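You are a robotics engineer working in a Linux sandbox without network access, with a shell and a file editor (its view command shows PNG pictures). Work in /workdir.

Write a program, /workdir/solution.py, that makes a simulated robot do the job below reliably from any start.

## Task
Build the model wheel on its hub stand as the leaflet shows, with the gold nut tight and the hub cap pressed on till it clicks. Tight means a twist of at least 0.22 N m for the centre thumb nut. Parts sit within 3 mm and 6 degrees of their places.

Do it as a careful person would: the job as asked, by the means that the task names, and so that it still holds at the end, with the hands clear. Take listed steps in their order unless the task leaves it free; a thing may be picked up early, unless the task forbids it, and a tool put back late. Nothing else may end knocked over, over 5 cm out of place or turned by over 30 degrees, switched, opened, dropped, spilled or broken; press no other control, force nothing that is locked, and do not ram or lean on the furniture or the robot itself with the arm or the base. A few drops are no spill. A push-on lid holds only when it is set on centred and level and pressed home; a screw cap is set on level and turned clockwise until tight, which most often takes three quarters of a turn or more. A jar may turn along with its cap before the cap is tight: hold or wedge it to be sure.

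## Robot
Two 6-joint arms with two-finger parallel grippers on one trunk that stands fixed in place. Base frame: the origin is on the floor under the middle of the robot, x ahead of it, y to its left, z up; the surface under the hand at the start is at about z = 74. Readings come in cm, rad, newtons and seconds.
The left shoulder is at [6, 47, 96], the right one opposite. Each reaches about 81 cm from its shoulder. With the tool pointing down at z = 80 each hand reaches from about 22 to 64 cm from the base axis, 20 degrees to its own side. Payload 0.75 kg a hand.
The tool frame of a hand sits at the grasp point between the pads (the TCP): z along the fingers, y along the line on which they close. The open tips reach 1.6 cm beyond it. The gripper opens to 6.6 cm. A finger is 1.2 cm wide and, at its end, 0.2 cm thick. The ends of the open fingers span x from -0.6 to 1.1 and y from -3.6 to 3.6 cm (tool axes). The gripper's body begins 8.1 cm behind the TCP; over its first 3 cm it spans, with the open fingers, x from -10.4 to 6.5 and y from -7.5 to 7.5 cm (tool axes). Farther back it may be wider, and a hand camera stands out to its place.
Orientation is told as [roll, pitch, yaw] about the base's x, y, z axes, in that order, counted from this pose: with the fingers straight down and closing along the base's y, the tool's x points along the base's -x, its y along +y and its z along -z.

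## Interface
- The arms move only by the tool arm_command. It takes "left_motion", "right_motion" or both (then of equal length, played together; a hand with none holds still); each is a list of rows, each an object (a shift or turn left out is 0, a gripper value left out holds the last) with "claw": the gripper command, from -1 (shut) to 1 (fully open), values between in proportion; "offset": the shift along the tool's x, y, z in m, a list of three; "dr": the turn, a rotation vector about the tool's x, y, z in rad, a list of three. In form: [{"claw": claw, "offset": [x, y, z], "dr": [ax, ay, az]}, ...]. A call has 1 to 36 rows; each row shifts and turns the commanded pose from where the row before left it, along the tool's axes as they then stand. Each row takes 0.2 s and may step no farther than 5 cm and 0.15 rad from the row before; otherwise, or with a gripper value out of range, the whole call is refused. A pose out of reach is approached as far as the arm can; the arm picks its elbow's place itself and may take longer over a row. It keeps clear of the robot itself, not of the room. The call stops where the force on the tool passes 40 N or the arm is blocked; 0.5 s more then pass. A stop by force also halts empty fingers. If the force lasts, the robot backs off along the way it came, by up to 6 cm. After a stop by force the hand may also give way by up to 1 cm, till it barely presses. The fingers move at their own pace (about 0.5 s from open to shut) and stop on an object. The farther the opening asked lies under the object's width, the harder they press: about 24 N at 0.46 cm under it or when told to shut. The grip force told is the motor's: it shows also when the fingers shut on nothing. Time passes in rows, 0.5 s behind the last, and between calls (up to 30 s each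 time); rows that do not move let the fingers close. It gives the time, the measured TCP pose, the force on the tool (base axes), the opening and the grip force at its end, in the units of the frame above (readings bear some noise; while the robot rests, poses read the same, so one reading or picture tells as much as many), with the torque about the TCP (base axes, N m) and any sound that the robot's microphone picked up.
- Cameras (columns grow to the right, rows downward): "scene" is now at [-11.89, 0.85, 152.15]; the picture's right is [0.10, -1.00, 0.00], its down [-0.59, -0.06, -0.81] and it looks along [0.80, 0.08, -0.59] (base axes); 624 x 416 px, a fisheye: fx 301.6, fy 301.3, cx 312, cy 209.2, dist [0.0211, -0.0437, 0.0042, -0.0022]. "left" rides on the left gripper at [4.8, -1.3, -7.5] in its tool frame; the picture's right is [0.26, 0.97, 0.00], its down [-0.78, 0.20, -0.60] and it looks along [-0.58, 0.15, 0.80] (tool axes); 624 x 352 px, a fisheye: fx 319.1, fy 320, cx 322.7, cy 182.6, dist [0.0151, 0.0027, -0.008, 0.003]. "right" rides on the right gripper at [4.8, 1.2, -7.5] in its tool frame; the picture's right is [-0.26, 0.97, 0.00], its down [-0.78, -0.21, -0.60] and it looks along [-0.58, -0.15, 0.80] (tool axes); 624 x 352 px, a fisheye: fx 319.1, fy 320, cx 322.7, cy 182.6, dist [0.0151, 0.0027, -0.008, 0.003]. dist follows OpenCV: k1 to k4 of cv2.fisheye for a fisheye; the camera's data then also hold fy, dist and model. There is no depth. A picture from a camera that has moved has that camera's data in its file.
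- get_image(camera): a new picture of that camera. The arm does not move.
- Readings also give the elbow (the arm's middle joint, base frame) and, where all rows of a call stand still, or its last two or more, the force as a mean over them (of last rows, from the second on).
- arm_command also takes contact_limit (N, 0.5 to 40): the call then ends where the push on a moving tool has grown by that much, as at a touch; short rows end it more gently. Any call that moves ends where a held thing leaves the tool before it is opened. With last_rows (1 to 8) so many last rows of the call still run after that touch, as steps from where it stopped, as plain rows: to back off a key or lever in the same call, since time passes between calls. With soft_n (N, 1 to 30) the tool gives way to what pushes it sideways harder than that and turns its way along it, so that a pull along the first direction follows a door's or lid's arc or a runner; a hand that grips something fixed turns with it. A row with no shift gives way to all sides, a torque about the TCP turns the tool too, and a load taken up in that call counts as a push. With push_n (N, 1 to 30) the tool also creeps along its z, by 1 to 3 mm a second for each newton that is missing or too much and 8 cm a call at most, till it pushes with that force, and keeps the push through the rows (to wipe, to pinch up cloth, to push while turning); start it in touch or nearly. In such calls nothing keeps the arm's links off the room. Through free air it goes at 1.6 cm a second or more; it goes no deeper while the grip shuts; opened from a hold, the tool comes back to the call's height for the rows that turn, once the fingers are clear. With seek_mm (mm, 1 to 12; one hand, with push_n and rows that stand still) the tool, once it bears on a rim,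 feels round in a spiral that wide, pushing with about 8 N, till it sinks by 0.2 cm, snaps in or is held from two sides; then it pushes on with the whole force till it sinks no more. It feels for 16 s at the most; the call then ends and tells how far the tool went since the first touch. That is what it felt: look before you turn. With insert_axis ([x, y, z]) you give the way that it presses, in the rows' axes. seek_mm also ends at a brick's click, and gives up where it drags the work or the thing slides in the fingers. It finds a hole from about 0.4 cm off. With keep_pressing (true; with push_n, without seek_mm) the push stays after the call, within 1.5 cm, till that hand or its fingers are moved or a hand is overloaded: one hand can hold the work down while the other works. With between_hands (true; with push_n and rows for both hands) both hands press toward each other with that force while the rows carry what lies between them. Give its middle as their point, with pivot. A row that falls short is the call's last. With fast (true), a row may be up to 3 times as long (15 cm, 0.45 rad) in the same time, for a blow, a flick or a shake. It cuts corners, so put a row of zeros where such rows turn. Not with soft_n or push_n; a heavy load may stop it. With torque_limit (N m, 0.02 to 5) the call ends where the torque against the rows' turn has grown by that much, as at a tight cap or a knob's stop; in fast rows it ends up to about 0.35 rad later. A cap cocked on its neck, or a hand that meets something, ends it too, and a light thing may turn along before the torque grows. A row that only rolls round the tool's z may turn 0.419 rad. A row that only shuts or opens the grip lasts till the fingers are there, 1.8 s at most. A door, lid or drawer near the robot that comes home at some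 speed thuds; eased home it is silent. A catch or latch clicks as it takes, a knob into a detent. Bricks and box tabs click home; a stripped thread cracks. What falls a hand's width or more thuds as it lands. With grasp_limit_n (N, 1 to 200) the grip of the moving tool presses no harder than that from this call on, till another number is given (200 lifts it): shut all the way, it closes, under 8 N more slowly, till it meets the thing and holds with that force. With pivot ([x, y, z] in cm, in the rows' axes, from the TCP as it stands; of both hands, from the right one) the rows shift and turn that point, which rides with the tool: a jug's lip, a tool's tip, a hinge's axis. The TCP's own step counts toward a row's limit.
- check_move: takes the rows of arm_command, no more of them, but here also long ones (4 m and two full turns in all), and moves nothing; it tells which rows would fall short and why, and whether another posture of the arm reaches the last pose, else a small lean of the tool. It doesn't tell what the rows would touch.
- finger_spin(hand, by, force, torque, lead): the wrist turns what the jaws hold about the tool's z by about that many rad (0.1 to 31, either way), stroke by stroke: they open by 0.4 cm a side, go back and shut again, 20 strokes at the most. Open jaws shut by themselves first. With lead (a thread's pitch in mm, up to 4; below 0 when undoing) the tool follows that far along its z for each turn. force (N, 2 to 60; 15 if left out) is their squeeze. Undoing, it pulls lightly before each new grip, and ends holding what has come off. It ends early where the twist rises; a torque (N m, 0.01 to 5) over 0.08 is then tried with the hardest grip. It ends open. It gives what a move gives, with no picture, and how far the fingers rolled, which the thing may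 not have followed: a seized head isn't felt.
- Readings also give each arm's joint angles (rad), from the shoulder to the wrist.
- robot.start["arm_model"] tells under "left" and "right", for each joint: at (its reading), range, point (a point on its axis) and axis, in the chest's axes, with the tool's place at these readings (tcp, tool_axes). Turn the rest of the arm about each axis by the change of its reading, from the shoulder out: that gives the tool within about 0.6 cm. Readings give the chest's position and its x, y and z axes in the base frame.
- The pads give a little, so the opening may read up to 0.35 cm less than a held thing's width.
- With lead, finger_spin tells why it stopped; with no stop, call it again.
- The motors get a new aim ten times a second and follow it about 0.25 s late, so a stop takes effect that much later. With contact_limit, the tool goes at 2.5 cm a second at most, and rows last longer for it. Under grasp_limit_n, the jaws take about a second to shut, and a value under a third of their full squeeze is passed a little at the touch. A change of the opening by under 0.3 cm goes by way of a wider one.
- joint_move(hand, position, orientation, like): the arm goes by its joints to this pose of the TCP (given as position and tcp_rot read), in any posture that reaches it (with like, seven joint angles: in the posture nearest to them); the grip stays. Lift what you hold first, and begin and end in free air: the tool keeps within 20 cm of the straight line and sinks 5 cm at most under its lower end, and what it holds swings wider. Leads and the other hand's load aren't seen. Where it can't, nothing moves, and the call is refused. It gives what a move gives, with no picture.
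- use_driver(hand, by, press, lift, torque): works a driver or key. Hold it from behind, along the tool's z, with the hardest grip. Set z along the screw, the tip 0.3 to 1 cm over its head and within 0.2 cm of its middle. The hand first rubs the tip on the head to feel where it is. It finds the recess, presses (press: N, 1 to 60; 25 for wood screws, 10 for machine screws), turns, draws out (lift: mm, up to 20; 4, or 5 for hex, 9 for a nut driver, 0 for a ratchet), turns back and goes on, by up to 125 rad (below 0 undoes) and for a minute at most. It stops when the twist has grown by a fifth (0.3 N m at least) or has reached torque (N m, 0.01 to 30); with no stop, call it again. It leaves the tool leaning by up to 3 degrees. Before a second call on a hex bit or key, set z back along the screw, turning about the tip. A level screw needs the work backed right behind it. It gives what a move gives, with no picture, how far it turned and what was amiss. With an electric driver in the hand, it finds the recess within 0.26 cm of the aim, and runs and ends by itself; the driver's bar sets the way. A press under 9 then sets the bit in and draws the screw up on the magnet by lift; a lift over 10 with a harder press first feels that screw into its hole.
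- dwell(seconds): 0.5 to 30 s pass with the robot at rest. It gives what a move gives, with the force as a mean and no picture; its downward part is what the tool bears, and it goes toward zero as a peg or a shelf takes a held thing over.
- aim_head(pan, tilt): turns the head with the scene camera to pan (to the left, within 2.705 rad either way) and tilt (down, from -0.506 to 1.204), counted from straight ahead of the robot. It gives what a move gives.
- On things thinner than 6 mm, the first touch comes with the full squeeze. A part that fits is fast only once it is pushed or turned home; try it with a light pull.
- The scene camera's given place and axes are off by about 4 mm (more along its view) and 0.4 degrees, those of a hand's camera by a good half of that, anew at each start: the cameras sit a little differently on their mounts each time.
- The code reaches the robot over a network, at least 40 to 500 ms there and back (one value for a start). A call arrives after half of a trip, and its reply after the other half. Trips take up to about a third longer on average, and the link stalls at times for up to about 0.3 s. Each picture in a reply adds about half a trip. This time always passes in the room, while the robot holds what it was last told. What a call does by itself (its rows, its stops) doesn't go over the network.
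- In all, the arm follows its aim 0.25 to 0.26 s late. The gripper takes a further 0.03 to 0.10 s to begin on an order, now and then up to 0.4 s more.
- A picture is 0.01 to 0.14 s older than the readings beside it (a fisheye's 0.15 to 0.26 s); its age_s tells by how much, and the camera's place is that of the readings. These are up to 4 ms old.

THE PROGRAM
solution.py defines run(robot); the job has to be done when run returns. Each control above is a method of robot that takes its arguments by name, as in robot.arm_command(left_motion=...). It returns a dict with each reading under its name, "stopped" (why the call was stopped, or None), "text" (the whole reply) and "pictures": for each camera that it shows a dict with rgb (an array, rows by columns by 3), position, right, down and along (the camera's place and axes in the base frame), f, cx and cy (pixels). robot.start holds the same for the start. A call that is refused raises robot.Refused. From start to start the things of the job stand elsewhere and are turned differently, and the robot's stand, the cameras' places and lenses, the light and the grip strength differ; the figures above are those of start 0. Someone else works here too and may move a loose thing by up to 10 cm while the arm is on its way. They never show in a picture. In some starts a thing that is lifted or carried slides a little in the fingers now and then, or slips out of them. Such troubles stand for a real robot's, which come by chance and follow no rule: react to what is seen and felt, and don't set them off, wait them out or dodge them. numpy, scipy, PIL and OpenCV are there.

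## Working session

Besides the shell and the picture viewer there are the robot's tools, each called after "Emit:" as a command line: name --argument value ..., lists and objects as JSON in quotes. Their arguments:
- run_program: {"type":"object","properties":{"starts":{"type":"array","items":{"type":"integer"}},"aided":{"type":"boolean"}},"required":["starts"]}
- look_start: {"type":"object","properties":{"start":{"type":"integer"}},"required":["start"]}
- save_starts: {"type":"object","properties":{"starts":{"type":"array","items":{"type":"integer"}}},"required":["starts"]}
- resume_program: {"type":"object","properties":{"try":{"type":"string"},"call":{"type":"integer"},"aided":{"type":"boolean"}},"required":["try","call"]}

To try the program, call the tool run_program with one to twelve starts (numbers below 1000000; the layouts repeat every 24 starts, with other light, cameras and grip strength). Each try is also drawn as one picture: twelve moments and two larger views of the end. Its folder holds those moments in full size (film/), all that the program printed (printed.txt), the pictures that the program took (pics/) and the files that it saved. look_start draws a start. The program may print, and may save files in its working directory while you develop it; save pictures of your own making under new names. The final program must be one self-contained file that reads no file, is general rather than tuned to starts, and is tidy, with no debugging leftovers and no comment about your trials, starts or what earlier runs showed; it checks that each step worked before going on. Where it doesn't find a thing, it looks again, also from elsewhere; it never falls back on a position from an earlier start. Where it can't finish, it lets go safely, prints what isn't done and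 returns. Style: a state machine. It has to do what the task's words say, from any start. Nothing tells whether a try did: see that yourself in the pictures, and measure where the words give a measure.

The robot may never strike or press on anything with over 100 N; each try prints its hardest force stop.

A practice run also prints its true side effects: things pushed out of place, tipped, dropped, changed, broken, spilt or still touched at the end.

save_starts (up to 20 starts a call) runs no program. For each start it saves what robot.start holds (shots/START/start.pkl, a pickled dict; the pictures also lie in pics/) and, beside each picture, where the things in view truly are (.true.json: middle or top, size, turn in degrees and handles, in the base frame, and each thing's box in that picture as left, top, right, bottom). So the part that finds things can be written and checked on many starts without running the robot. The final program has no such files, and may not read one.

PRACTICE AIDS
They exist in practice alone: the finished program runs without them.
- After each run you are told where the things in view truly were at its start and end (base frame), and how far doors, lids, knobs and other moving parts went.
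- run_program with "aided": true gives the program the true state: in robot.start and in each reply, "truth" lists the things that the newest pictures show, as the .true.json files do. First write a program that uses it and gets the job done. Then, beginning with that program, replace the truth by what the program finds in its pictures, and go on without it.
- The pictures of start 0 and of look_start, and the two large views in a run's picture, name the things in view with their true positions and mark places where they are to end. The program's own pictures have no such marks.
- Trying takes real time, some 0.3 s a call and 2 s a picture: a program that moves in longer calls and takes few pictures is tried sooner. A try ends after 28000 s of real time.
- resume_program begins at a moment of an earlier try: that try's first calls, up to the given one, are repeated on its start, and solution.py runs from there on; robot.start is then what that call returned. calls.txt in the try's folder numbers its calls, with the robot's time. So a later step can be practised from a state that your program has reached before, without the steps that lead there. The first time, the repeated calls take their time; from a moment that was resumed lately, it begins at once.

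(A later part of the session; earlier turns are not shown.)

```bash
cd /workdir && cat src/a_base.py src/b_vision.py
```

```text
"""Build the model wheel on its hub stand.

The program keeps a model of the table (parts, arms and cameras, with their uncertainty), corrects it by
matching the parts' edges in every picture, and works through the leaflet as a state machine.
Lengths are in cm, angles in rad, poses are 4 x 4 matrices and twists are (turn, shift).
"""
import copy
from collections import Counter, namedtuple
from contextlib import suppress

import cv2
import numpy as np
from scipy.ndimage import gaussian_filter1d, maximum_filter, maximum_filter1d
from scipy.spatial import ConvexHull
from scipy.spatial.transform import Rotation

PI = np.pi
UP = np.array([0.0, 0.0, 1.0])
HANDS = ("left", "right")
TABLE_Z, MAT_Z = 74.0, 75.2
MAT_HALF = np.array([15.5, 41.0])


# ---------------------------------------------------------------------------------------------- poses

def norm(v):
    return np.linalg.norm(v, axis=-1)


def unit(v):
    return v / np.maximum(norm(v), 1e-12)[..., None]


def wrap(angle, period=2 * PI):
    return (angle + period / 2) % period - period / 2


def pose(rotation=np.eye(3), position=(0, 0, 0)):
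    T = np.eye(4)
    T[:3, :3], T[:3, 3] = rotation, position
    return T


def shift(x=0.0, y=0.0, z=0.0):
    return pose(position=(x, y, z))


def spin(axis, angle):
    """Turns about one of the coordinate axes; the angle may be an array."""
    T = np.zeros(np.shape(angle) + (4, 4)) + np.eye(4)
    i, j = (axis + 1) % 3, (axis + 2) % 3
    T[..., i, i] = T[..., j, j] = np.cos(angle)
    T[..., j, i], T[..., i, j] = np.sin(angle), -np.sin(angle)
    return T


def rx(angle):
    return spin(0, angle)


def ry(angle):
    return spin(1, angle)


def rz(angle):
    return spin(2, angle)


def inverse(T):
    return np.linalg.inv(T)


def apply(T, points):
    return np.asarray(points) @ np.swapaxes(T[..., :3, :3], -1, -2) + (T[:3, 3] if T.ndim == 2 else T[:, None, :3, 3])


def twisted(twist):
    return pose(cv2.Rodrigues(np.array(twist[:3], float))[0], twist[3:])


def twist_of(T):
    return np.r_[Rotation.from_matrix(T[:3, :3]).as_rotvec(), T[:3, 3]]


def blend(A, B, share):
    return A @ twisted(share * twist_of(inverse(A) @ B))


def adjoint(T):
    A = np.zeros((6, 6))
    A[:3, :3] = A[3:, 3:] = T[:3, :3]
    A[3:, :3] = np.cross(T[:3, 3], T[:3, :3], axisb=0, axisc=0)
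    return A


def aligning(a, b):
    """The smallest turn that takes direction a to direction b."""
    axis = np.cross(a, b)
    return twisted(np.r_[unit(axis) * np.arctan2(norm(axis), np.dot(a, b)), 0, 0, 0])


def turned_about(point, turn, T):
    return shift(*point) @ turn @ shift(*-np.asarray(point)) @ T


def angle_between(a, b):
    return np.arccos(np.clip(np.sum(unit(a) * unit(b), -1), -1, 1))


def sigmas(turn, move):
    return np.r_[np.broadcast_to(turn, 3), np.broadcast_to(move, 3)]


# ----------------------------------------------------------------------------------------- kinematics

UPPER_ARM, FOREARM, HAND_LENGTH, KINK = 30.59, 30.0, 19.97, 0.1962
SHOULDER = {"left": np.array([6.0, 47.0, 96.0]), "right": np.array([6.0, -47.0, 96.0])}
FINGERS_DOWN = ry(PI)


def chain(hand, q):
    """The frames of the six joints and, last, of the tool."""
    frames = [shift(*SHOULDER[hand]) @ rz(q[..., 0])]
    for step in (ry(q[..., 1]), shift(z=UPPER_ARM) @ ry(q[..., 2]), shift(z=FOREARM) @ rz(q[..., 3]),
                 ry(q[..., 4]), rz(q[..., 5]), shift(z=HAND_LENGTH)):
        frames.append(frames[-1] @ step)
    return frames


def forward(hand, q):
    return chain(hand, q)[-1]


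def joints_for(hand, T):
    """Joint angles for tool poses; the elbow's bend is 0 where a pose is out of reach."""
    wrist = T[..., :3, 3] - HAND_LENGTH * T[..., :3, 2] - SHOULDER[hand]
    waist = np.arctan2(wrist[..., 1], wrist[..., 0])
    bend = np.arccos(np.clip((norm(wrist) ** 2 - UPPER_ARM ** 2 - FOREARM ** 2) / (2 * UPPER_ARM * FOREARM), -1, 1))
    lift = (np.arctan2(norm(wrist[..., :2]), wrist[..., 2])
            - np.arctan2(FOREARM * np.sin(bend), UPPER_ARM + FOREARM * np.cos(bend)))
    M = ry(-lift - bend) @ rz(-waist) @ T
    return np.stack([waist, lift, bend, np.arctan2(M[..., 1, 2], M[..., 0, 2]),
                     np.arccos(np.clip(M[..., 2, 2], -1, 1)), np.arctan2(M[..., 2, 1], -M[..., 2, 0])], -1)


def strain(q):
    """How awkward postures are; infinite near the joints' ends and near singular postures."""
    room = np.stack([q[..., 2] - 0.36, 2.6 - q[..., 2], q[..., 4] - 0.3, 2.1 - q[..., 4], 4 * (1.4 - q[..., 1]),
                     2.85 - abs(q[..., 5]), 1.7 - abs(q[..., 3]), 1.5 - abs(q[..., 0])], -1)
    cost = (np.maximum(0.3 - room, 0) ** 2).sum(-1) * 12 + 0.03 * q[..., 5] ** 2 + 0.1 * q[..., 3] ** 2
    return np.where(room.min(-1) < 0, np.inf, cost)


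def bearing(hand, point):
    return np.arctan2(point[1] - SHOULDER[hand][1], point[0] - SHOULDER[hand][0])


# --------------------------------------------------------------------------------------------- shapes

GREY, RED, BLUE, GOLD, GREEN, ANY = range(6)


def polygon(radius, corners, start=0.0):
    angles = start + np.arange(corners) * 2 * PI / corners
    return radius * np.c_[np.cos(angles), np.sin(angles)]


def rectangle(x0, x1, y0, y1):
    return np.array([[x0, y0], [x1, y0], [x1, y1], [x0, y1]], float)


def at_height(outline, z):
    return np.c_[outline, np.full(len(outline), z)]


class Shape:
    """A rigid thing: edges to look for, triangles that hide what is behind, and solids to keep clear of."""

    def __init__(self, tone, step, period=2 * PI):
        self.tone, self.step = tone, step
        self.period = period  # the turn about z after which it looks the same; 0 if it is round
        self.triangles, self.edges, self.rings, self.hulls, self.lumps = [], [], [], [], []

    def loft(self, rings, closed=False, skip=()):
        """Adds a skin over rings that run anticlockwise and go up the outside; skip lists rings with no edge."""
        V = np.array(rings, float)
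        A, B = (V, np.roll(V, -1, 0)) if closed else (V[:-1], V[1:])
        A1, B1 = np.roll(A, -1, 1), np.roll(B, -1, 1)
        N = unit(np.cross(B1 - A, B - A1))
        self.lumps.append(V.reshape(-1, 3))
        self.triangles += [np.stack(corners, 2).reshape(-1, 3, 3) for corners in ((A, A1, B1), (A, B1, B))]
        below, above = np.roll(N, 1, 0), N
        if not closed:
            ends = []
            for ring in (V[0, ::-1], V[-1]):
                middle, following = ring.mean(0), np.roll(ring, -1, 0)
                self.triangles.append(np.stack([ring, following, np.broadcast_to(middle, ring.shape)], 1))
                ends.append(np.broadcast_to(unit(np.cross(ring - middle, following - middle).sum(0)), V[:1].shape))
            below, above = np.concatenate([ends[0], N]), np.concatenate([N, ends[1]])
        keep = [i for i in range(len(V)) if i not in skip]
        self.add_edges(V[keep], np.roll(V, -1, 1)[keep], below[keep], above[keep])
        self.add_edges(A, B, np.roll(N, 1, 1), N)
        return self

    def add_edges(self, *columns):
        start, end, side_a, side_b = [np.reshape(c, (-1, 3)) for c in columns]
        counts = np.maximum(1, np.round(norm(end - start) / self.step)).astype(int)
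        i = np.repeat(np.arange(len(counts)), counts)
        share = (np.arange(len(i)) - (np.cumsum(counts) - counts)[i] + 0.5) / counts[i]
        self.edges.append(np.stack([start[i] + (end - start)[i] * share[:, None], unit(end - start)[i],
                                    side_a[i], side_b[i]], 1))

    def lathe(self, profile, corners, closed=False, skip=(), solids=None):
        radii, heights = np.array(profile, float).T
        self.rings += solids or [(radii.min() if closed else -radii.max(), radii.max(), heights.min(), heights.max())]
        circle = polygon(np.cos(PI / corners) ** -0.5, corners)
        return self.loft([at_height(circle * r, z) for r, z in profile], closed, skip)

    def block(self, *layers, frame=np.eye(4), skip=()):
        """Adds a convex block from layers of (outline, height)."""
        rings = [apply(frame, at_height(*layer)) for layer in layers]
        self.hulls.append(np.unique(ConvexHull(np.concatenate(rings)).equations.round(4), axis=0))
        return self.loft(rings, skip=skip)

    def done(self):
        self.triangles = np.concatenate(self.triangles)
        self.points, self.along, self.side_a, self.side_b = np.concatenate(self.edges).transpose(1, 0, 2)
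        self.crease = np.sum(self.side_a * self.side_b, 1) < 0.7
        corners = np.unique(self.triangles.reshape(-1, 3).round(3), axis=0)
        self.corners = corners[ConvexHull(corners).vertices]
        self.middle = (corners.min(0) + corners.max(0)) / 2
        self.radius = norm(corners - self.middle).max()
        self.probes = self.points[np.unique(np.round(self.points / max(0.5, self.radius / 7)), axis=0, return_index=True)[1]]
        return self

    def hides(self, eye, points):
        """Which of the points this shape hides from the eye (all in its own frame)."""
        distance = norm(points - eye)
        rays = (points - eye) / distance[:, None]
        hidden = np.zeros(len(points), bool)
        near = np.nonzero(norm(np.cross(rays, self.middle - eye)) < self.radius)[0]
        if len(near):
            a, b, c = (self.triangles - eye).transpose(1, 0, 2)
            normal = np.cross(b - a, c - a)
            front = np.sum(normal * a, 1) < 0
            a, b, c, normal, rays = [v.astype(np.float32) for v in (a[front], b[front], c[front], normal[front], rays[near])]
            hit = (rays @ np.cross(a, b).T < 0) & (rays @ np.cross(b, c).T < 0) & (rays @ np.cross(c, a).T < 0)
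            ray, face = np.nonzero(hit)
            depth = np.sum(normal[face] * a[face], 1) / np.minimum(np.sum(normal[face] * rays[ray], 1), -1e-9)
            hidden[near[ray[depth < distance[near[ray]] - 0.15]]] = True
        return hidden

    def distance(self, points):
        """About how far points in its own frame lie outside this shape."""
        gaps = [(points @ hull[:, :3].T + hull[:, 3]).max(-1) for hull in self.hulls]
        r, z = norm(points[..., :2]), points[..., 2]
        for r0, r1, z0, z1 in self.rings:
            across, height = np.maximum(r0 - r, r - r1), np.maximum(z0 - z, z - z1)
            gaps.append(np.hypot(np.maximum(across, 0), np.maximum(height, 0)) + np.minimum(np.maximum(across, height), 0))
        return np.min(gaps, 0)


FIFTH = 2 * PI / 5
TAB_ANGLE, TAB_RADIUS = -0.3 * PI, 5.5
AXLE_TOP = 8.4


def make_shapes():
    mat = Shape(GREEN, 0.8)
    outline = rectangle(-MAT_HALF[0], MAT_HALF[0], -MAT_HALF[1], MAT_HALF[1])
    mat.block((outline, 0), (outline, MAT_Z - TABLE_Z), skip=[0])

    stand = Shape(GREY, 0.2)
    stand.lathe([(7.5, 0), (7.5, 1.12)], 56).lathe([(2.23, 1.12), (2.23, 2.13)], 28, skip=[0])
    stand.lathe([(1.22, 2.13), (1.22, 3.6)], 20, skip=[1]).lathe([(0.55, 5.05), (0.55, AXLE_TOP - 0.03)], 16, skip=[0])
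    stand.block(*[(polygon(r, 5, PI), z) for r, z in ((1.2, 3.6), (1.2, 4.78), (1.0, 5.05))], skip=[0])
    tab = rectangle(TAB_RADIUS - 0.25, TAB_RADIUS + 0.25, -0.78, 0.78)
    stand.block((tab, 1.12), (tab, 2.17), frame=rz(TAB_ANGLE))

    disc = Shape(GREY, 0.25, 0)
    disc.lathe([(1.28, 0), (4.6, 0), (4.6, 0.54), (2.38, 0.54), (2.38, 1.57), (1.28, 1.57)], 40, closed=True,
               solids=[(1.28, 4.6, 0, 0.6), (1.28, 2.4, 0, 1.6)])

    caliper = Shape(RED, 0.12)
    body, jaw = rectangle(-0.15, 1.25, -1.39, 1.39), rectangle(-1.22, -0.15, -1.18, 1.18)
    caliper.block((body, 0), (body, 2.25)).block((jaw, 1.67), (jaw, 2.29))

    rim = Shape(GREY, 0.25, FIFTH)
    rim.lathe([(6.65, 0), (7.6, 0), (7.6, 0.33), (6.94, 0.33), (6.94, 3.6), (6.65, 3.6)], 56, closed=True,
              solids=[(6.65, 7.6, 0, 0.35), (6.65, 6.95, 0, 3.6)])
    rim.lathe([(2.22, 2.1), (2.22, 3.43)], 28, skip=[0], solids=[(1.0, 2.22, 2.1, 3.45)])
    spoke = rectangle(2.15, 6.65, -0.48, 0.48)
    for k in range(5):
        rim.block((spoke, 2.3), (spoke, 3.27), frame=rz(k * FIFTH), skip=[0])
    keyhole = at_height(polygon(1.22, 5, PI), 3.44)
    rim.add_edges(keyhole, np.roll(keyhole, 1, 0), [UP] * 5, [unit(UP * 0.6 - unit(p - 3.44 * UP)) for p in keyhole])

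    tyre = Shape(GREY, 0.3, 0)
    tyre.lathe([(7.15, 0), (8.7, 0), (9.2, 0.55), (9.2, 2.85), (8.7, 3.4), (7.15, 3.4)], 56, closed=True)

    spacer = Shape(GREY, 0.12, 0)
    spacer.lathe([(0.69, 0), (1.82, 0), (1.82, 0.86), (0.69, 0.86)], 24, closed=True)

    nut = Shape(GOLD, 0.12, PI / 6)
    nut.lathe([(0.59, 0), (1.73, 0), (1.73, 1.27), (0.59, 1.27)], 12, closed=True)

    insert = Shape(BLUE, 0.15)
    arc = np.linspace(-0.56, 0.56, 9)
    plate = np.r_[np.c_[6.46 * np.cos(arc) - 5.06, 6.46 * np.sin(arc)], [[-1.45, 2.09], [-1.45, -2.09]]]
    insert.block((plate, 0), (plate, 0.82))
    insert.block((rectangle(-1.11, 1.11, -0.3, 0.3), 0.82), (rectangle(-0.56, 0.97, -0.3, 0.3), 2.02))

    cap = Shape(BLUE, 0.12, 0)
    cap.lathe([(0.02, 1.1), (0.6, 1.1), (0.6, 0), (1.25, 0), (1.25, 1.18), (0.75, 1.48), (0.02, 1.57)], 24, closed=True,
              solids=[(0.6, 1.25, 0, 1.3), (-1, 1, 1.1, 1.6)])

    shapes = dict(mat=mat, stand=stand, disc=disc, caliper=caliper, rim=rim, tyre=tyre, spacer=spacer, nut=nut,
                  insert=insert, cap=cap)
    return {kind: shape.done() for kind, shape in shapes.items()}


SHAPES = make_shapes()
LEAFLET = Shape(ANY, 5.0).block((rectangle(0, 15, -24, 24), 0), (rectangle(4, 15, -24, 24), 27)).done()

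# Cuts through the finger on the +y side, from its root to its tip; y counts from the gripping face.
FINGER = np.array([at_height(np.array(outline), z) for outline, z in (
    ([(-3.3, 0.9), (1.8, 0.9), (1.8, 3.1), (-3.3, 3.1)], -8.1),
    ([(-2.7, 0.6), (2.8, 0.6), (2.8, 2.75), (-2.7, 2.75)], -6.1),
    ([(-2.4, 0.55), (3.05, 0.55), (3.05, 2.65), (-2.4, 2.65)], -5.0),
    ([(-2.0, 0.52), (1.95, 0.5), (2.03, 2.53), (-2.0, 2.53)], -4.0),
    ([(-0.07, 0.0), (0.9, 0.0), (0.9, 0.24), (-0.07, 0.24)], 1.5))])
FINGERTIP = np.array([0.42, 0.0, 1.5])
PALM = (((-2.8, 2.8), (-7.5, 7.5), (-11.5, -8.1)), ((-10.4, -5.0), (-2.3, 2.3), (-13.5, -8.1)),
        ((4.0, 5.6), (-2.4, 2.4), (-9.0, -6.9)), ((5.6, 6.6), (-2.4, 2.4), (-9.5, -8.0)),
        ((-3.0, 3.0), (-3.0, 3.0), (-23.0, -11.5)))


def finger_cuts(opening, cuts=FINGER):
    """Both fingers' cuts at this opening, each running anticlockwise."""
    near = cuts + [0, opening / 2, 0]
    return near, (near * [1, -1, 1])[:, ::-1]


def finger_ends(opening):
    """The fingers' free ends, whose outlines tell how the camera sits on the hand."""
    shape = Shape(ANY, 0.15)
    for cuts in finger_cuts(opening, np.array([0.72 * FINGER[3] + 0.28 * FINGER[4], FINGER[4]])):
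        shape.loft(cuts, skip=[0])
    shape.done().crease[:] = False
    return shape


def hand_points(opening):
    """Points on the skin of the hand, closest together at the fingertips."""
    shares = np.array([0, 0.06, 0.13, 0.22, 0.32, 0.43, 0.55, 0.7, 0.85])[:, None, None]
    cuts = np.concatenate([FINGER[:4], FINGER[4] + shares * (FINGER[3] - FINGER[4])])
    cuts = np.concatenate([cuts, (cuts + np.roll(cuts, 1, 1))[:, 1::2] / 2], 1)
    boxes = [np.stack(np.meshgrid(*[np.linspace(a, b, int((b - a) / 3) + 2) for a, b in box]), -1) for box in PALM]
    return np.concatenate([p.reshape(-1, 3) for p in (*finger_cuts(opening, cuts), *boxes)])
# --------------------------------------------------------------------------------------------- vision

FEWEST_MARKS = 10


def soft(x):
    return np.clip(0.5 + x, 0, 1)


def sample(image, pixels):
    column, row = pixels.reshape(len(pixels), -1, 2).astype(np.float32).transpose(2, 0, 1)
    values = cv2.remap(image, column, row, cv2.INTER_LINEAR, borderMode=cv2.BORDER_REPLICATE)
    return values.reshape(pixels.shape[:-1] + image.shape[2:])


class View:
    """One fisheye picture and the pose that its camera is believed to have had."""

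    def __init__(self, camera, picture, white):
        self.camera, self.white, self.joints = camera, white, None
        self.image = cv2.GaussianBlur(np.asarray(picture["rgb"], np.float32), (0, 0), 0.7)
        self.size = np.array(self.image.shape[1::-1])
        left, _, right = np.linalg.svd(np.array([picture["right"], picture["down"], picture["along"]]).T)
        self.told = self.pose = pose(left @ right, picture["position"])
        self.focal = np.array([picture["f"], picture["fy"]])
        self.centre = np.array([picture["cx"], picture["cy"]])
        self.lens = np.r_[np.array(picture["dist"])[::-1], 1.0]
        self.covered = np.zeros(self.image.shape[:2], np.uint8)

    @property
    def eye(self):
        return self.pose[:3, 3]

    def pixels(self, points):
        local = (np.asarray(points) - self.eye) @ self.pose[:3, :3]
        off_axis = np.maximum(norm(local[..., :2]), 1e-9)
        angle = np.arctan2(off_axis, local[..., 2])
        bent = angle * np.polyval(self.lens, np.minimum(angle, 1.35) ** 2)
        return local[..., :2] * (bent / off_axis)[..., None] * self.focal + self.centre

    def rays(self, pixels):
        flat = (np.asarray(pixels, float) - self.centre) / self.focal
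        angle = bent = np.maximum(norm(flat), 1e-9)
        for _ in range(6):
            angle = bent / np.polyval(self.lens, np.minimum(angle, 1.35) ** 2)
        local = np.concatenate([flat * (np.sin(angle) / bent)[..., None], np.cos(angle)[..., None]], -1)
        return local @ self.pose[:3, :3].T

    def meets(self, pixels, z):
        """Where the rays of pixels meet a level plane."""
        rays = self.rays(pixels)
        return self.eye + rays * ((z - self.eye[2]) / np.minimum(rays[..., 2], -1e-3))[..., None]

    def silhouette(self, shape, T):
        mask = np.zeros_like(self.covered)
        for corners in (16 * self.pixels(apply(T, shape.triangles.reshape(-1, 3)))).astype(np.int32).reshape(-1, 3, 2):
            cv2.fillConvexPoly(mask, corners, 1, shift=4)
        return mask

    def cover_fingers(self, tool, opening):
        shares = np.linspace(0, 1, 5)[:, None, None]
        for cuts in finger_cuts(opening):
            slices = np.concatenate([a + shares * (b - a) for a, b in zip(cuts, cuts[1:])])
            for pair in zip(slices, slices[1:]):
                corners = self.pixels(apply(tool, np.concatenate(pair))).round().astype(np.int32)
                cv2.fillConvexPoly(self.covered, cv2.convexHull(corners), 1)
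        self.covered = cv2.dilate(self.covered, np.ones((7, 7), np.uint8))

    def shows(self, pixels):
        inside = np.all((pixels > 3) & (pixels < self.size - 4), -1)
        column, row = np.moveaxis(np.clip(pixels, 0, self.size - 1).round().astype(int), -1, 0)
        return inside & (self.covered[row, column] == 0)

    def colours(self, pixels):
        return sample(self.image, pixels)

    def likeness(self, colours, tone):
        """From 0 to 1, how well colours fit a tone; hues count from that of the mat."""
        logs = np.log((colours + 6) / (self.white + 6))
        red, blue = logs[..., 0] - logs[..., 1], logs[..., 2] - logs[..., 1]
        if tone == RED:
            return soft((red + 0.8 * blue - 0.5) / 0.3)
        if tone == BLUE:
            return soft((blue - red - 0.35) / 0.3)
        if tone == GOLD:
            return soft((-blue - 0.55) / 0.2) * soft((0.3 - red - 0.8 * blue) / 0.2)
        if tone == GREEN:
            return soft((0.075 - np.hypot(red, 0.6 * blue)) / 0.05)
        if tone == GREY:
            return soft((red - 0.05) / 0.05) * soft((0.26 - red + blue) / 0.14) * soft((0.12 + red - blue) / 0.1)
        return np.ones(red.shape)


class Marks:
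    """The points at which a posed shape should show edges in a view, and the edges found near them."""

    def __init__(self, view, shape, T, occluders=(), spacing=3, masked=True):
        self.view, self.shape = view, shape
        eye = apply(inverse(T), view.eye)
        facing = np.sum(unit(eye - shape.points) * [shape.side_a, shape.side_b], 2)
        outline = (facing[0] > 0) != (facing[1] > 0)
        i = np.nonzero(outline | (shape.crease & (facing[0] > 0)))[0]
        pixels = view.pixels(apply(T, shape.points[i]))
        keep = np.unique((pixels // spacing) @ [1, 4096], return_index=True)[1]
        i, pixels = i[keep], pixels[keep]
        self.total = max(len(i), 1)
        keep = view.shows(pixels) if masked else np.all((pixels > 3) & (pixels < view.size - 4), -1)
        for other, where in ((shape, T), *occluders):
            back = inverse(where)
            keep[keep] = ~other.hides(apply(back, view.eye), apply(back @ T, shape.points[i[keep]]))
        self.index = i = i[keep]
        # A face seen at a grazing angle mirrors its surroundings, so the thing's colour ends at its near edge.
        coloured = np.clip((facing[:, i] - 0.1) / 0.35, 0, 1)
        self.outline = np.where(shape.crease[i], abs(coloured[0] - coloured[1]), 1.0)
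        self.inner = shape.crease[i] * coloured.min(0)
        self.trust = 0.2 + 0.8 * (self.outline + self.inner)
        self.place(T)

    def __len__(self):
        return len(self.index)

    def place(self, T):
        points = self.shape.points[self.index]
        self.pixels = self.view.pixels(apply(T, points))
        slopes = np.stack([self.view.pixels(apply(T, points + step)) - self.pixels for step in 1e-3 * np.eye(3)], 2) / 1e-3
        along = unit(np.einsum("nij,nj->ni", slopes, self.shape.along[self.index]))
        normal = np.c_[-along[:, 1], along[:, 0]]
        gain = np.einsum("ni,nij->nj", normal, slopes)
        sign = np.where(np.sum(gain * (self.shape.side_a + self.shape.side_b)[self.index], 1) < 0, -1, 1)[:, None]
        self.normal, gain = normal * sign, gain * sign
        self.gain = np.c_[np.cross(points, gain), gain]
        return self

    def scan(self, reach):
        """Measures the edge strength across each mark, favouring outlines that have the thing's tone inside."""
        steps = np.arange(-reach - 3, reach + 3.01, 0.5)
        across = self.pixels[:, None] + self.normal[:, None] * steps[:, None]
        along = (self.normal[:, ::-1] * [1.5, -1.5])[:, None]
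        colours = sum(self.view.colours(across + k * along) for k in (-1, 0, 1)) / 3
        change = (colours[:, 2:] - colours[:, :-2])[:, 3:-3]
        level = gaussian_filter1d(colours, 5, axis=1, mode="nearest")[:, 4:-4] + 6
        brightness = np.sum(change * unit(level), 2) ** 2
        strength = np.sqrt(brightness + 25 * np.maximum(np.sum(change ** 2, 2) - brightness, 0)) / (norm(level) + 60)
        likeness = self.view.likeness(colours, self.shape.tone)
        self.steps, self.strength = steps[4:-4], strength
        self.inside, self.outside = likeness[:, :-8], likeness[:, 8:]
        peaks = (strength >= maximum_filter1d(strength, 3, axis=1)) & (strength > 0.022)
        peaks[:, [0, -1]] = False
        self.peaks = peaks * np.minimum(strength / 0.09, 1) * (0.25 + 0.75 * self.inside)
        return self

    def match(self, expected, width):
        """Offsets of the likeliest edges near the expected offsets, and how much to trust each."""
        scores = self.peaks * np.exp(-0.5 * ((self.steps - expected[:, None]) / width) ** 2)
        rows, best = np.arange(len(self)), np.clip(scores.argmax(1), 1, len(self.steps) - 2)
        a, b, c = [self.strength[rows, best + k] for k in (-1, 0, 1)]
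        offsets = self.steps[best] + 0.5 * np.clip(0.5 * (a - c) / np.minimum(a - 2 * b + c, -1e-9), -1, 1)
        return offsets, self.peaks[rows, best] / (1 + ((offsets - expected) / (0.6 * width)) ** 4)

    def evidence(self, twist, width):
        """Normal equations for a twist from the marks' pose; outlines may all be a little wide or narrow."""
        offsets, weights = self.match(self.gain @ twist, width)
        weights = weights * self.trust
        rows = np.c_[self.gain, self.outline]
        H, b = rows.T @ (rows * weights[:, None]) / 0.6, rows.T @ (weights * offsets) / 0.6
        share = H[:6, 6] / (H[6, 6] + 0.4 ** -2)
        return H[:6, :6] - np.outer(share, H[6, :6]), b[:6] - share * b[6]

    def support(self, twist=np.zeros(6)):
        """For each mark, from 0 to 1, how well the picture bears it out."""
        return self.match(self.gain @ twist, 1.6)[1]

    def contrast(self):
        """From -1 to 1, how much more the thing's tone shows inside its outline than outside."""
        column = len(self.steps) // 2
        return self.outline @ (self.inside - self.outside)[:, column] / max(self.outline.sum(), 1)

    def agreement(self, twist=np.zeros(6)):
        weights = self.outline + 0.4 * self.inner
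        return weights @ self.support(twist) / max(weights.sum(), 1e-9)


def hunt(marks, gains, rounds=(3.0, 2.2, 1.6, 1.2)):
    """Searches widely for the unit-variance unknowns that put most marks on edges; gains are in pixels."""
    random = np.random.RandomState(0)
    pick = np.linspace(0, len(gains) - 1, min(len(gains), 260)).astype(int)
    peaks, gains, steps = np.concatenate([m.peaks for m in marks])[pick], gains[pick].astype(np.float32), marks[0].steps
    trust = np.concatenate([m.trust for m in marks])[pick, None]
    count = gains.shape[1]
    trials = np.r_[np.zeros((1, count)), 1.1 * random.randn(1500, count)]
    for blur in rounds:
        field = np.minimum(gaussian_filter1d(peaks, 2 * blur, axis=1) * 5 * blur, 1)
        field = np.pad(trust * (field - 0.7 * field.mean(1, keepdims=True)), ((0, 0), (1, 1))).astype(np.float32)
        columns = np.clip(((gains @ trials.T.astype(np.float32) - steps[0]) * 2 + 1.5).astype(np.int32), 0, len(steps) + 1)
        scores = np.take_along_axis(field, columns, 1).sum(0) - 0.7 * np.sum(trials ** 2, 1)
        best = trials[np.argsort(-scores)[:30]]
        spread = np.linalg.cholesky(np.linalg.inv(gains.T @ gains / len(gains) * count / blur ** 2 + 2 * np.eye(count)))
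        trials = np.r_[best, best[random.randint(30, size=700)] + random.randn(700, count) @ spread.T]
    return best[0]


class Fit:
    """Twists for several sightings of shapes, drawn from their joint prior toward the edges in the pictures."""

    def __init__(self, poses, prior):
        self.poses, self.prior, self.posterior = poses, prior, prior
        self.H, self.b, self.twists = np.zeros_like(prior), np.zeros(len(prior)), np.zeros((len(poses), 6))

    def posed(self, k):
        return self.poses[k] @ twisted(self.twists[k])

    def capture(self, marks):
        """Searches as widely as the doubt asks for. Marks are given by the number of their sighting."""
        rows = np.concatenate([np.arange(6 * k, 6 * k + 6) for k in marks])
        values, vectors = np.linalg.eigh(self.posterior[np.ix_(rows, rows)])
        root = vectors * np.sqrt(np.maximum(values, 0))
        gains = np.concatenate([m.gain @ root[6 * i:6 * i + 6] for i, m in enumerate(marks.values())])
        blur = np.percentile(norm(gains), 80)
        if blur > 1.0:
            modes = np.linalg.svd(gains, full_matrices=False)[2][:6].T
            scans = [m.scan(int(min(3 * blur + 3, 45))) for m in marks.values()]
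            self.twists[list(marks)] += (root @ modes @ hunt(scans, gains @ modes)).reshape(-1, 6)
        self.settle({k: m.place(self.posed(k)).scan(5) for k, m in marks.items()}, (2.5, 2.0, 1.5, 1.4))

    def settle(self, marks, widths):
        """Draws the marks onto edges ever more tightly, drops sightings that don't agree, and tells how all agree."""
        origin = self.twists.copy()
        for width in widths:
            for k, m in marks.items():
                s, moved = slice(6 * k, 6 * k + 6), self.twists[k] - origin[k]
                self.H[s, s], self.b[s] = 0, 0
                if len(m) >= FEWEST_MARKS and (width != widths[-1] or m.agreement(moved) > 0.4):
                    self.H[s, s], self.b[s] = m.evidence(moved, width)
                    self.b[s] += self.H[s, s] @ origin[k]
            self.posterior = self.prior @ np.linalg.inv(np.eye(len(self.b)) + self.H @ self.prior)
            self.twists = (self.posterior @ self.b).reshape(-1, 6)
        return {k: m.agreement(self.twists[k] - origin[k]) for k, m in marks.items() if len(m) >= FEWEST_MARKS}

    def finish(self, marks):
        return self.settle({k: m.scan(3) if len(m) else m for k, m in marks.items()}, (1.5, 1.2, 1.1))
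```

```bash
cd /workdir && cat src/c_world.py src/d_plan.py
```

```text
# ---------------------------------------------------------------------------------------- world model

ARM_ERRORS = dict(joints=[0.01, 0.008, 0.01, 0.035, 0.025, 0.03], sag=[1e-4, 0.006, 0.01, 0.02, 0.02, 1e-4],
                  base=sigmas(0.004, 0.2), play=sigmas(0.003, 0.05), mount=sigmas(0.003, [0.22, 0.2, 0.25]))


class Body:
    """A thing whose pose is kept relative to its parent: the room (None), a hand or another thing."""

    def __init__(self, kind, local, parent, block):
        self.kind, self.shape, self.local, self.parent, self.block = kind, SHAPES[kind], local, parent, block
        self.sure = False
        self.seen = 0.0
        self.shown = 0.0


class World:
    """A Kalman filter over the things' poses and the errors of the arms and cameras."""

    def __init__(self, start):
        self.blocks, self.errors, self.covariance = {}, np.zeros(0), np.zeros((0, 0))
        self.bodies, self.joints, self.openings, self.mounts, self.pictured = {}, {}, {}, {}, {}
        self.whites = dict.fromkeys(HANDS + ("scene",))
        self.leaflet = None
        self.new_block("scene", sigmas(0.008, [0.35, 0.35, 0.5]))
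        self.read(start)
        for hand in HANDS:
            for name, sigma in ARM_ERRORS.items():
                self.new_block((hand, name), sigma)
            camera = View(hand, start["pictures"][hand], None).told
            self.mounts[hand] = inverse(forward(hand, self.joints[hand])) @ camera

    def copy(self):
        other = copy.copy(self)
        other.blocks, other.errors, other.covariance = dict(self.blocks), self.errors.copy(), self.covariance.copy()
        other.bodies = {name: copy.copy(body) for name, body in self.bodies.items()}
        return other

    def new_block(self, key, sigma):
        if key not in self.blocks:
            self.blocks[key] = slice(len(self.errors), len(self.errors) + 6)
            self.errors, self.covariance = np.pad(self.errors, (0, 6)), np.pad(self.covariance, (0, 6))
        block = self.blocks[key]
        self.covariance[block] = self.covariance[:, block] = self.errors[block] = 0
        self.covariance[block, block] = np.diag(np.square(sigma))
        return block

    def read(self, reply):
        for hand in HANDS:
            turn = Rotation.from_euler("xyz", reply[hand + "_tcp_rot"]).as_matrix()
            self.joints[hand] = joints_for(hand, pose(turn, reply[hand + "_position"]) @ FINGERS_DOWN)
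            self.openings[hand] = reply[hand + "_width"]

    def put(self, name, kind, T, sigma, parent=None):
        """Starts afresh on a thing that has the pose T in the room and rides with parent."""
        body = self.bodies[name] = Body(kind, inverse(self.pose(parent)) @ T, parent, self.new_block(name, np.zeros(6)))
        self.loosen(name, sigma, shift(*body.shape.middle))
        return body

    def loosen(self, name, sigma, frame=np.eye(4)):
        """Adds doubt along the axes of a frame that is given relative to the thing."""
        block, spread = self.blocks[name], adjoint(frame) * sigma
        if name in self.bodies and not self.bodies[name].shape.period:
            spread[2] = 0
        self.covariance[block, block] += spread @ spread.T

    def held(self, hand):
        return next((name for name, body in self.bodies.items() if body.parent == hand), None)

    def tool_frame(self, hand, q=None):
        """The tool's true pose at these readings, and its twist for each error of the filter."""
        q = self.joints[hand] if q is None else q
        error = {name: self.errors[self.blocks[hand, name]] for name in ARM_ERRORS}
        frames = chain(hand, q)
        axes = np.array([T[:3, k] for T, k in zip(frames, (2, 1, 1, 2, 1, 2))])
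        origins = np.array([T[:3, 3] for T in frames])
        weights = ((2, 0.9, origins[2]), (4, 0.5, origins[4]), (6, 0.8, (origins[4] + origins[6]) / 2))
        load = sum(mass * np.cross(at - origins[:6], axes)[:, 2] * (np.arange(6) < carried) for carried, mass, at in weights) / 50
        shoulder = shift(*SHOULDER[hand])
        T = (shoulder @ twisted(error["base"]) @ inverse(shoulder)
             @ forward(hand, q + error["joints"] + error["sag"] * load) @ twisted(error["play"]))
        screws = np.c_[axes, np.cross(origins[:6], axes)].T
        J = np.zeros((6, len(self.errors)))
        for name, columns in dict(joints=screws, sag=screws * load, base=adjoint(shoulder), play=adjoint(T)).items():
            J[:, self.blocks[hand, name]] = columns
        return T, J

    def tool(self, hand, q=None):
        return self.tool_frame(hand, q)[0]

    def postures(self, hand, tools):
        """About the joint readings at which the tool truly has each of these poses."""
        shoulder = shift(*SHOULDER[hand])
        base = shoulder @ twisted(self.errors[self.blocks[hand, "base"]]) @ inverse(shoulder)
        return joints_for(hand, inverse(base) @ tools) - self.errors[self.blocks[hand, "joints"]]

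    def readings_for(self, hand, T):
        """The joint readings at which the tool truly has the pose T."""
        aim = q = self.postures(hand, T)
        for _ in range(3):
            q = q + wrap(aim - self.postures(hand, self.tool(hand, q)))
        return q

    def frame(self, name):
        if name is None:
            return np.eye(4), np.zeros((6, len(self.errors)))
        if name in HANDS:
            return self.tool_frame(name)
        body = self.bodies[name]
        T, J = self.frame(body.parent)
        T = T @ body.local
        J[:, body.block] += adjoint(T)
        return T, J

    def pose(self, name):
        return self.frame(name)[0]

    def middle(self, name):
        return apply(self.pose(name), self.bodies[name].shape.middle)

    def mount(self, hand):
        return self.mounts[hand] @ twisted(self.errors[self.blocks[hand, "mount"]])

    def camera_frame(self, view):
        if view.camera in HANDS:
            T, J = self.tool_frame(view.camera, view.joints)
            T, block = T @ self.mount(view.camera), self.blocks[view.camera, "mount"]
        else:
            block = self.blocks["scene"]
            T, J = view.told @ twisted(self.errors[block]), self.frame(None)[1]
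        J[:, block] += adjoint(T)
        return T, J

    def attach(self, name, parent):
        """Lets a thing ride with another parent from now on."""
        body = self.bodies[name]
        (T, J), (parent_T, parent_J) = self.frame(name), self.frame(parent)
        change = np.eye(len(self.errors))
        change[body.block] = adjoint(inverse(T)) @ (J - parent_J)
        self.covariance = change @ self.covariance @ change.T
        body.local, body.parent = inverse(parent_T) @ T, parent

    def correct(self, A, H, b, noise):
        """Takes in normal equations H, b on the quantities A x, which bear noise of their own."""
        spread = self.covariance @ A.T
        gain = spread @ np.linalg.inv(np.eye(len(A)) + H @ (A @ spread + np.diag(noise)))
        self.errors = self.errors + gain @ b
        self.covariance = self.covariance - gain @ H @ spread.T
        self.covariance = (self.covariance + self.covariance.T) / 2
        for body in self.bodies.values():
            body.local = body.local @ twisted(self.errors[body.block])
            self.errors[body.block] = 0

    def view(self, camera, picture):
        """Wraps a new picture. A hand's play is drawn anew as far as the hand has moved since its last one."""
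        view = View(camera, picture, self.whites[camera])
        if camera in HANDS:
            told = view.told @ inverse(self.mounts[camera])
            view.joints = self.joints[camera] = joints_for(camera, told)
            moved = twist_of(inverse(self.pictured.get(camera, told)) @ told)
            kept, block = 0.85 * np.exp(-norm(moved[:3]) / 0.5 - norm(moved[3:]) / 10), self.blocks[camera, "play"]
            self.errors[block] *= kept
            self.covariance[block] *= kept
            self.covariance[:, block] *= kept
            self.loosen((camera, "play"), np.sqrt(1 - kept ** 2) * ARM_ERRORS["play"])
            self.pictured[camera] = told
        view.pose = self.camera_frame(view)[0]
        if camera in HANDS:
            view.cover_fingers(self.tool(camera), self.openings[camera])
        if "mat" in self.bodies:
            self.balance(view)
        return view

    def balance(self, view):
        """Takes the mat's colour in this view as the standard for hues."""
        grid = np.stack(np.meshgrid(*[np.arange(2 - half, half - 1, 1.0) for half in MAT_HALF], [1.2]), -1).reshape(-1, 3)
        points = apply(self.pose("mat"), grid)
        points = points[view.shows(view.pixels(points))]
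        for shape, T in self.solids(without=["mat"]):
            points = points[~shape.hides(apply(inverse(T), view.eye), apply(inverse(T), points))]
        if len(points) > 60:
            colours = view.colours(view.pixels(points))
            greenness = colours[:, 1] / (colours[:, 0] + colours[:, 2] + 1)
            self.whites[view.camera] = np.median(colours[greenness >= np.percentile(greenness, 20)], 0)
        view.white = self.whites["scene"] if self.whites[view.camera] is None else self.whites[view.camera]

    def solids(self, without=()):
        return [(body.shape, self.pose(name)) for name, body in self.bodies.items() if name not in without]

    def track(self, view, doubted=None):
        """Corrects the model by a view, and notes for each thing how much of it is shown and how well it is seen."""
        for body in self.bodies.values():
            body.seen = body.shown = 0.0
        names = sorted(self.bodies, key=lambda name: (-self.bodies[name].shape.radius, name))
        bodies, frames = [self.bodies[name] for name in names], [self.frame(name) for name in names]
        shapes, hand = [body.shape for body in bodies], view.camera
        anchors = [k for k, body in enumerate(bodies) if body.sure and body.parent not in HANDS and names[k] != doubted]
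        groups = [anchors] + [[k] for k in range(len(names)) if k not in anchors]
        if hand in HANDS and self.openings[hand] > 4 and not self.held(hand):
            groups.insert(0, [len(names)])
            shapes.append(finger_ends(self.openings[hand]))
            frames.append(self.tool_frame(hand))
        view.pose, camera_J = self.camera_frame(view)
        A = np.concatenate([adjoint(inverse(T)) @ (J - camera_J) for T, J in frames])
        noise = np.concatenate([sigmas(0.02 / shape.radius, 0.012) ** 2 for shape in shapes])
        fit = Fit([T for T, _ in frames], A @ self.covariance @ A.T + np.diag(noise))

        def marks_of(k):
            if k == len(names):
                return Marks(view, shapes[k], fit.posed(k), masked=False)
            others = [(shapes[i], fit.posed(i)) for i, name in enumerate(names) if i != k and name != "mat"]
            return Marks(view, shapes[k], fit.posed(k), others, 5 if names[k] == "mat" else 3)

        found = []
        for group in groups:
            marks = {k: m for k in group for m in [marks_of(k)] if len(m) >= FEWEST_MARKS}
            if marks:
                fit.capture(marks)
                found += marks
        marks = {k: marks_of(k) for k in found}
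        for k, agreement in fit.finish(marks).items():
            if k < len(names):
                bodies[k].seen, bodies[k].shown = agreement, len(marks[k]) / marks[k].total
        self.correct(A, fit.H, fit.b, noise)
        view.pose = self.camera_frame(view)[0]

    def track_doubting(self, view, name, sigma, frame=np.eye(4)):
        """Tracks as usual, unless the view fits clearly better if one thing has shifted by about sigma."""
        rivals = {share: self.copy() for share in (0.4, 1.0)}
        self.track(view, name)
        for share, rival in rivals.items():
            if self.bodies[name].seen < 0.8:
                rival.loosen(name, share * sigma, frame)
                rival.track(view, name)
                if rival.bodies[name].seen > self.bodies[name].seen + 0.1:
                    self.errors, self.covariance, self.bodies = rival.errors, rival.covariance, rival.bodies
        view.pose = self.camera_frame(view)[0]

    def over_mat(self, points):
        """How far points lie inside the mat's outline."""
        return np.min(MAT_HALF - abs(apply(inverse(self.pose("mat")), points)[..., :2]), -1)
# ------------------------------------------------------------------------------------------- planning

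MAX_OPENING = 6.6
PAD = np.array([0.42, 0.0, 1.1])
HOVER = 3.5
ANY_TURN = np.radians(np.arange(0, 360, 15))

# What each part sits on, where, and at which turns about the axle. Entry is the height over its seat at which
# it first meets something that it has to fit; rest is where lowering ends: the fingers don't fit between tyre
# and rim, the nut stops on its thread and the cap on its catch.
Seat = namedtuple("Seat", "base place turns entry rest")
SEATS = dict(
    disc=Seat("stand", shift(z=2.16), ANY_TURN, 2.95, 0.0),
    caliper=Seat("stand", shift(4.95, 0, 1.15), [TAB_ANGLE], 1.05, 0.0),
    rim=Seat("stand", shift(z=1.76), FIFTH * np.arange(5), 1.7, 0.0),
    tyre=Seat("stand", shift(z=2.13), ANY_TURN, 3.25, 1.45),
    spacer=Seat("stand", shift(z=5.18), ANY_TURN, 3.25, 0.0),
    nut=Seat("stand", shift(z=6.07), ANY_TURN, 2.35, 1.17),
    insert=Seat("rim", shift(5.1, 0, 2.4), FIFTH * (np.arange(5) + 0.5), 1.3, 0.0),
    cap=Seat("stand", shift(z=7.37), ANY_TURN, 1.05, 0.25))
WHEEL_RADIUS = 9.2

# Ways to pinch a part: tool poses in the part's frame, the widths there, and costs.
Grasps = namedtuple("Grasps", "tools widths costs")


def pinches(*kinds):
    pitches = np.radians(np.arange(-180, 180, 7.5))
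    tools, widths, costs = [], [], []
    for frames, width, heights, cost in kinds:
        for frame in frames:
            for rank, height in enumerate(heights):
                for flip in (0, PI):
                    tools.append(frame @ shift(z=height) @ rz(flip) @ ry(pitches) @ FINGERS_DOWN @ shift(*-PAD))
                    widths += [width] * len(pitches)
                    costs.append(cost + 0.15 * rank + 0.6 * np.minimum(pitches ** 2, 1.5))
    return Grasps(np.concatenate(tools), np.array(widths), np.concatenate(costs))


ACROSS = rz(ANY_TURN[:12])
GRASPS = dict(
    disc=pinches((ACROSS, 4.76, (1.1, 1.3), 0)),
    caliper=pinches(([shift(0.55)], 2.78, (1.3, 1.7, 0.9), 0), ([rz(PI / 2)], 2.47, (2.0,), 2)),
    rim=pinches((rz(FIFTH * (np.arange(5) + 0.5)) @ shift(6.58) @ rz(PI / 2), 0.75, (1.8, 2.4), 0)),
    tyre=pinches((rz(ANY_TURN) @ shift(8.17) @ rz(PI / 2), 2.05, (2.45, 2.65), 0)),
    spacer=pinches((ACROSS, 3.6, (0.52, 0.7, 0.9), 0)),
    nut=pinches((ACROSS[1::2], 3.42, (0.85, 0.65, 1.05), 0), (ACROSS[::2], 3.48, (0.85, 0.65), 0.5)),
    insert=pinches(([shift(0.15)], 0.6, (1.38, 1.6), 0), ([rz(PI / 2)], 2.85, (0.55, 0.3), 2)),
    cap=pinches((ACROSS, 2.5, (0.62, 0.85, 0.4), 0)))

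# The target is a seat (relative to the seat's base) if the plan is final, and otherwise a spot in the room.
Plan = namedtuple("Plan", "cost hand grasp width opening target final")
NO_PLAN = Plan(np.inf, *[None] * 6)


def cheapest(plans):
    return min(plans, key=lambda plan: plan.cost, default=NO_PLAN)


def gaps(world, tools, points, without=(), doubt=0.3):
    """How far points that ride on each of the tool poses stay from things; doubt is taken off for unsure ones."""
    points = apply(tools, points).astype(np.float32)
    gap = points[..., 2] - TABLE_Z
    if world.leaflet is not None:
        gap = np.minimum(gap, LEAFLET.distance(apply(inverse(world.leaflet), points)))
    for name, body in world.bodies.items():
        T = world.pose(name)
        corners = apply(T, body.shape.corners)
        near = np.all((points > corners.min(0) - 3) & (points < corners.max(0) + 3), -1)
        if name not in without and near.any():
            gap[near] = np.minimum(gap[near], body.shape.distance(apply(inverse(T), points[near])) - doubt * (not body.sure))
    return gap


def crowding(world, tools, opening, without=(), leeway=0.0):
    """A cost for the hand's nearness to things as it comes in along its fingers; infinite where it would touch."""
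    points = hand_points(opening)
    margins = 0.04 + 0.06 * (FINGERTIP[2] - points[:, 2])
    cost = np.zeros(len(tools))
    for back in (0, 0.8, 1.8, HOVER):
        free = np.isfinite(cost)
        if free.any():
            slack = gaps(world, tools[free] @ shift(z=-back), points, without) - margins
            cost[free] += np.where(slack.min(1) < -leeway, np.inf, 0.5 * np.sum(np.maximum(0.4 - slack, 0) ** 2, 1))
    return cost


def effort(world, hand, tools, rise=2.0):
    """The strain of reaching tool poses, of backing away from them, and of standing higher."""
    variants = (tools, tools @ shift(z=-HOVER), shift(z=rise) @ tools)
    joints = [world.postures(hand, T) for T in variants]
    smooth = np.all([abs(q - joints[0]).max(-1) < 1.0 for q in joints], 0)
    return np.where(smooth, np.max([strain(q) for q in joints], 0), np.inf)


def judged(costs, limit, judge, widths=0.0):
    """Adds judge(indices, width) to the lowest costs, and rules the others out."""
    chosen, widths = np.argsort(costs)[:limit], np.broadcast_to(widths, len(costs))
    chosen = chosen[np.isfinite(costs[chosen])]
    result = np.full(len(costs), np.inf)
    for width in np.unique(widths[chosen]):
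        i = chosen[widths[chosen] == width]
        result[i] = costs[i] + judge(i, width)
    return result


def clear_height(kind):
    """How far over its seat a part is free of the stand."""
    seat = SEATS[kind]
    return AXLE_TOP + 1 - seat.place[2, 3] if kind in ("disc", "rim") else seat.entry + 1.2


class Planner:
    """Finds the best way to get one part onto the stand, if need be by way of a free spot on the mat."""

    def __init__(self, world, name, turns, leeway=0.0):
        self.world, self.name, self.kind, self.leeway = world, name, world.bodies[name].kind, leeway
        self.grasps, self.seat = GRASPS[self.kind], SEATS[self.kind]
        self.targets = rz(np.array(turns)) @ self.seat.place
        self.fits = {hand: self.fitting(hand, self.grasps) for hand in HANDS}

    def crowding(self, tools, opening, without=()):
        return crowding(self.world, tools, opening, without, self.leeway)

    def fitting(self, hand, grasps):
        """For each grasp, the cost of fitting the part with it, and the best of its seats."""
        count, usable = len(self.targets), np.nonzero(grasps.tools[:, 2, 2] < -0.3)[0]
        table = np.full((len(grasps.tools), count), np.inf)
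        if len(usable):
            low = self.seat.rest if self.kind == "tyre" else 0.0
            seats = self.world.pose(self.seat.base) @ shift(z=low) @ self.targets
            tools, widths = (seats @ grasps.tools[usable, None]).reshape(-1, 4, 4), np.repeat(grasps.widths[usable], count)
            _, first, copies = np.unique(tools.reshape(-1, 16).round(2) + 0.0, axis=0, return_index=True, return_inverse=True)
            costs = judged(effort(self.world, hand, tools[first], clear_height(self.kind) - low), 700,
                           lambda i, width: self.crowding(tools[first[i]], width + 0.7, [self.name]), widths[first])
            table[usable] = costs[copies.ravel()].reshape(-1, count)
        return table.min(1), table.argmin(1)

    def picking(self, hand, extra):
        """For each grasp, the cost of taking the part where it lies plus extra, and the opening to come with."""
        grasps, tools = self.grasps, self.world.pose(self.name) @ self.grasps.tools
        costs = np.where(tools[:, 2, 2] < -0.45, effort(self.world, hand, tools) + grasps.costs + extra, np.inf)
        costs += 0.5 * tools[:, 2, 1] ** 2
        openings = np.minimum(grasps.widths + np.array([[1.8], [0.9]]), MAX_OPENING)
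        options = np.array([judged(costs + 0.5 * k, 400, lambda i, width: self.crowding(tools[i], width), row)
                            for k, row in enumerate(openings)])
        return options.min(0), openings[options.argmin(0), np.arange(len(costs))]

    def direct(self, hand):
        fit, seat = self.fits[hand]
        costs, openings = self.picking(hand, fit)
        i = costs.argmin()
        return Plan(costs[i], hand, self.grasps.tools[i], self.grasps.widths[i], openings[i], self.targets[seat[i]], True)

    def spots(self):
        """Upright poses on free parts of the mat away from the wheel, and what it would cost to go on from each."""
        world, shape = self.world, SHAPES[self.kind]
        reach = MAT_HALF - min(0.75 * shape.radius + 1, 8)
        grid = np.stack(np.meshgrid(*[np.linspace(-r, r, int(r / 1.2)) for r in reach], [MAT_Z - TABLE_Z]), -1)
        places = np.array([shift(*p) for p in apply(world.pose("mat"), grid.reshape(-1, 3))])
        ring = np.concatenate([at_height(polygon(shape.radius * r, 20), 1.0) for r in (0.1, 0.55, 1)])
        room = np.minimum(gaps(world, places, ring, ["mat", self.name]).min(1), 2.2)
        room = np.minimum(room, norm((places - world.pose("stand"))[:, :2, 3]) - WHEEL_RADIUS - shape.radius - 1)
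        order = np.argsort(norm(places[:, :2, 3] - [30, 0]) - 8 * room)
        spots = (places[order[room[order] > 0.6][:24], None] @ rz(ANY_TURN[::2])).reshape(-1, 4, 4)
        onward = np.full(len(spots), np.inf)
        for hand in HANDS:
            costs = self.fits[hand][0] + self.grasps.costs
            good = np.nonzero(np.isfinite(costs) & (self.grasps.tools[:, 2, 2] < -0.78))[0]
            good = good[np.argsort(costs[good])[:120]]
            if len(good):
                onward = np.minimum(onward, (effort(world, hand, spots[:, None] @ self.grasps.tools[good]) + costs[good]).min(1))
        return spots, onward

    def setting_down(self, hand, grasp, width, spots, onward, most_lean):
        """Puts a part held by this grasp down as near to upright as the hand can, where going on is cheap."""
        shape, plans = SHAPES[self.kind], []
        side = np.sign(np.cross(grasp[:3, 2], -UP) @ grasp[:3, 1]) or 1.0
        leans = angle_between(grasp[:3, 2], -UP) - np.array([0.9, 0.78, 0.66])
        for lean in [0.0, *leans[(leans > 0) & (leans < most_lean)]] if len(spots) else []:
            tipped = twisted(np.r_[grasp[:3, 1] * side * lean, 0, 0, 0])
            tipped[:3, 3] = -apply(tipped, shape.middle)
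            tipped[2, 3] -= apply(tipped, shape.corners)[:, 2].min()
            tools = spots @ tipped @ grasp
            costs = judged(onward + 4 * lean + effort(self.world, hand, tools), 12,
                           lambda k, _: self.crowding(tools[k], width + 0.7, [self.name]))
            plans.append(Plan(costs.min(), hand, grasp, width, None, spots[costs.argmin()] @ tipped, False))
        return cheapest(plans)

    def indirect(self, hand, spots, onward):
        grasps, tilt = self.grasps, angle_between(self.world.pose(self.name)[:3, 2], UP)
        costs, openings = self.picking(hand, 2 + 3 * np.maximum(angle_between(grasps.tools[:, :3, 2], -UP) - 0.65, 0))
        best = NO_PLAN
        for i in np.argsort(costs)[:40]:
            if costs[i] + onward.min(initial=np.inf) < best.cost:
                plan = self.setting_down(hand, grasps.tools[i], grasps.widths[i], spots, onward, tilt - 0.5)
                best = cheapest([best, plan._replace(cost=plan.cost + costs[i], opening=openings[i])])
        return best

    def aside(self):
        spots = self.spots()
        return cheapest([self.indirect(hand, *spots) for hand in HANDS])

    def best(self):
        plan = cheapest([self.direct(hand) for hand in HANDS])
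        return plan if plan.cost < 3.0 else cheapest([plan, self.aside()])

    def as_held(self, plan, final):
        """Mends a plan for the way the part really sits in the hand."""
        grasp = inverse(self.world.bodies[self.name].local)
        if final:
            costs, seat = self.fitting(plan.hand, Grasps(grasp[None], np.array([plan.width]), None))
            return plan._replace(cost=costs[0], grasp=grasp, target=self.targets[seat[0]], final=True)
        spots, onward = self.spots()
        return self.setting_down(plan.hand, grasp, plan.width, spots, np.minimum(onward, 20), PI)


def viewpoint(world, hand, point, distance, earlier=(), without=()):
    """A tool pose whose camera sees the point between the open fingers, unlike from earlier eyes, and its cost."""
    eye = world.mount(hand)[:3, 3]
    turns = (rz(ANY_TURN)[:, None] @ ry(np.radians([-60, -45, -30, -15, 0, 15, 30, 45]))).reshape(-1, 4, 4)
    turns = np.concatenate([turns @ rz(roll) @ FINGERS_DOWN for roll in (0, PI / 2, -PI / 2)])
    ranges = distance + np.array([0, 5, 10])
    tools = np.concatenate([shift(*point) @ turns @ shift(*-(eye + r * unit(FINGERTIP - eye))) for r in ranges])
    joints, eyes = world.postures(hand, tools), apply(tools, eye[None])[:, 0]
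    costs = strain(joints) + 0.25 * norm(joints - world.joints[hand]) + np.repeat([0, 0.6, 1.4], len(turns))
    costs += 3 * np.maximum(angle_between(eyes - point, UP) - 0.55, 0) ** 2 + 0.5 * (1 + tools[:, 2, 2])
    for other in earlier:
        costs += 6 * np.maximum(0.55 - angle_between(eyes - point, other - point), 0)

    def judge(i, _):
        blocked = np.zeros(len(i))
        for name in set(world.bodies) - {"mat", *without}:
            back = inverse(world.pose(name))
            blocked += world.bodies[name].shape.hides(apply(back, point), apply(back, eyes[i]))
        return 2 * blocked + np.where(gaps(world, tools[i], hand_points(MAX_OPENING)).min(1) < 2.5, np.inf, 0)

    costs = judged(costs, 150, judge)
    return tools[costs.argmin()], costs.min()
```

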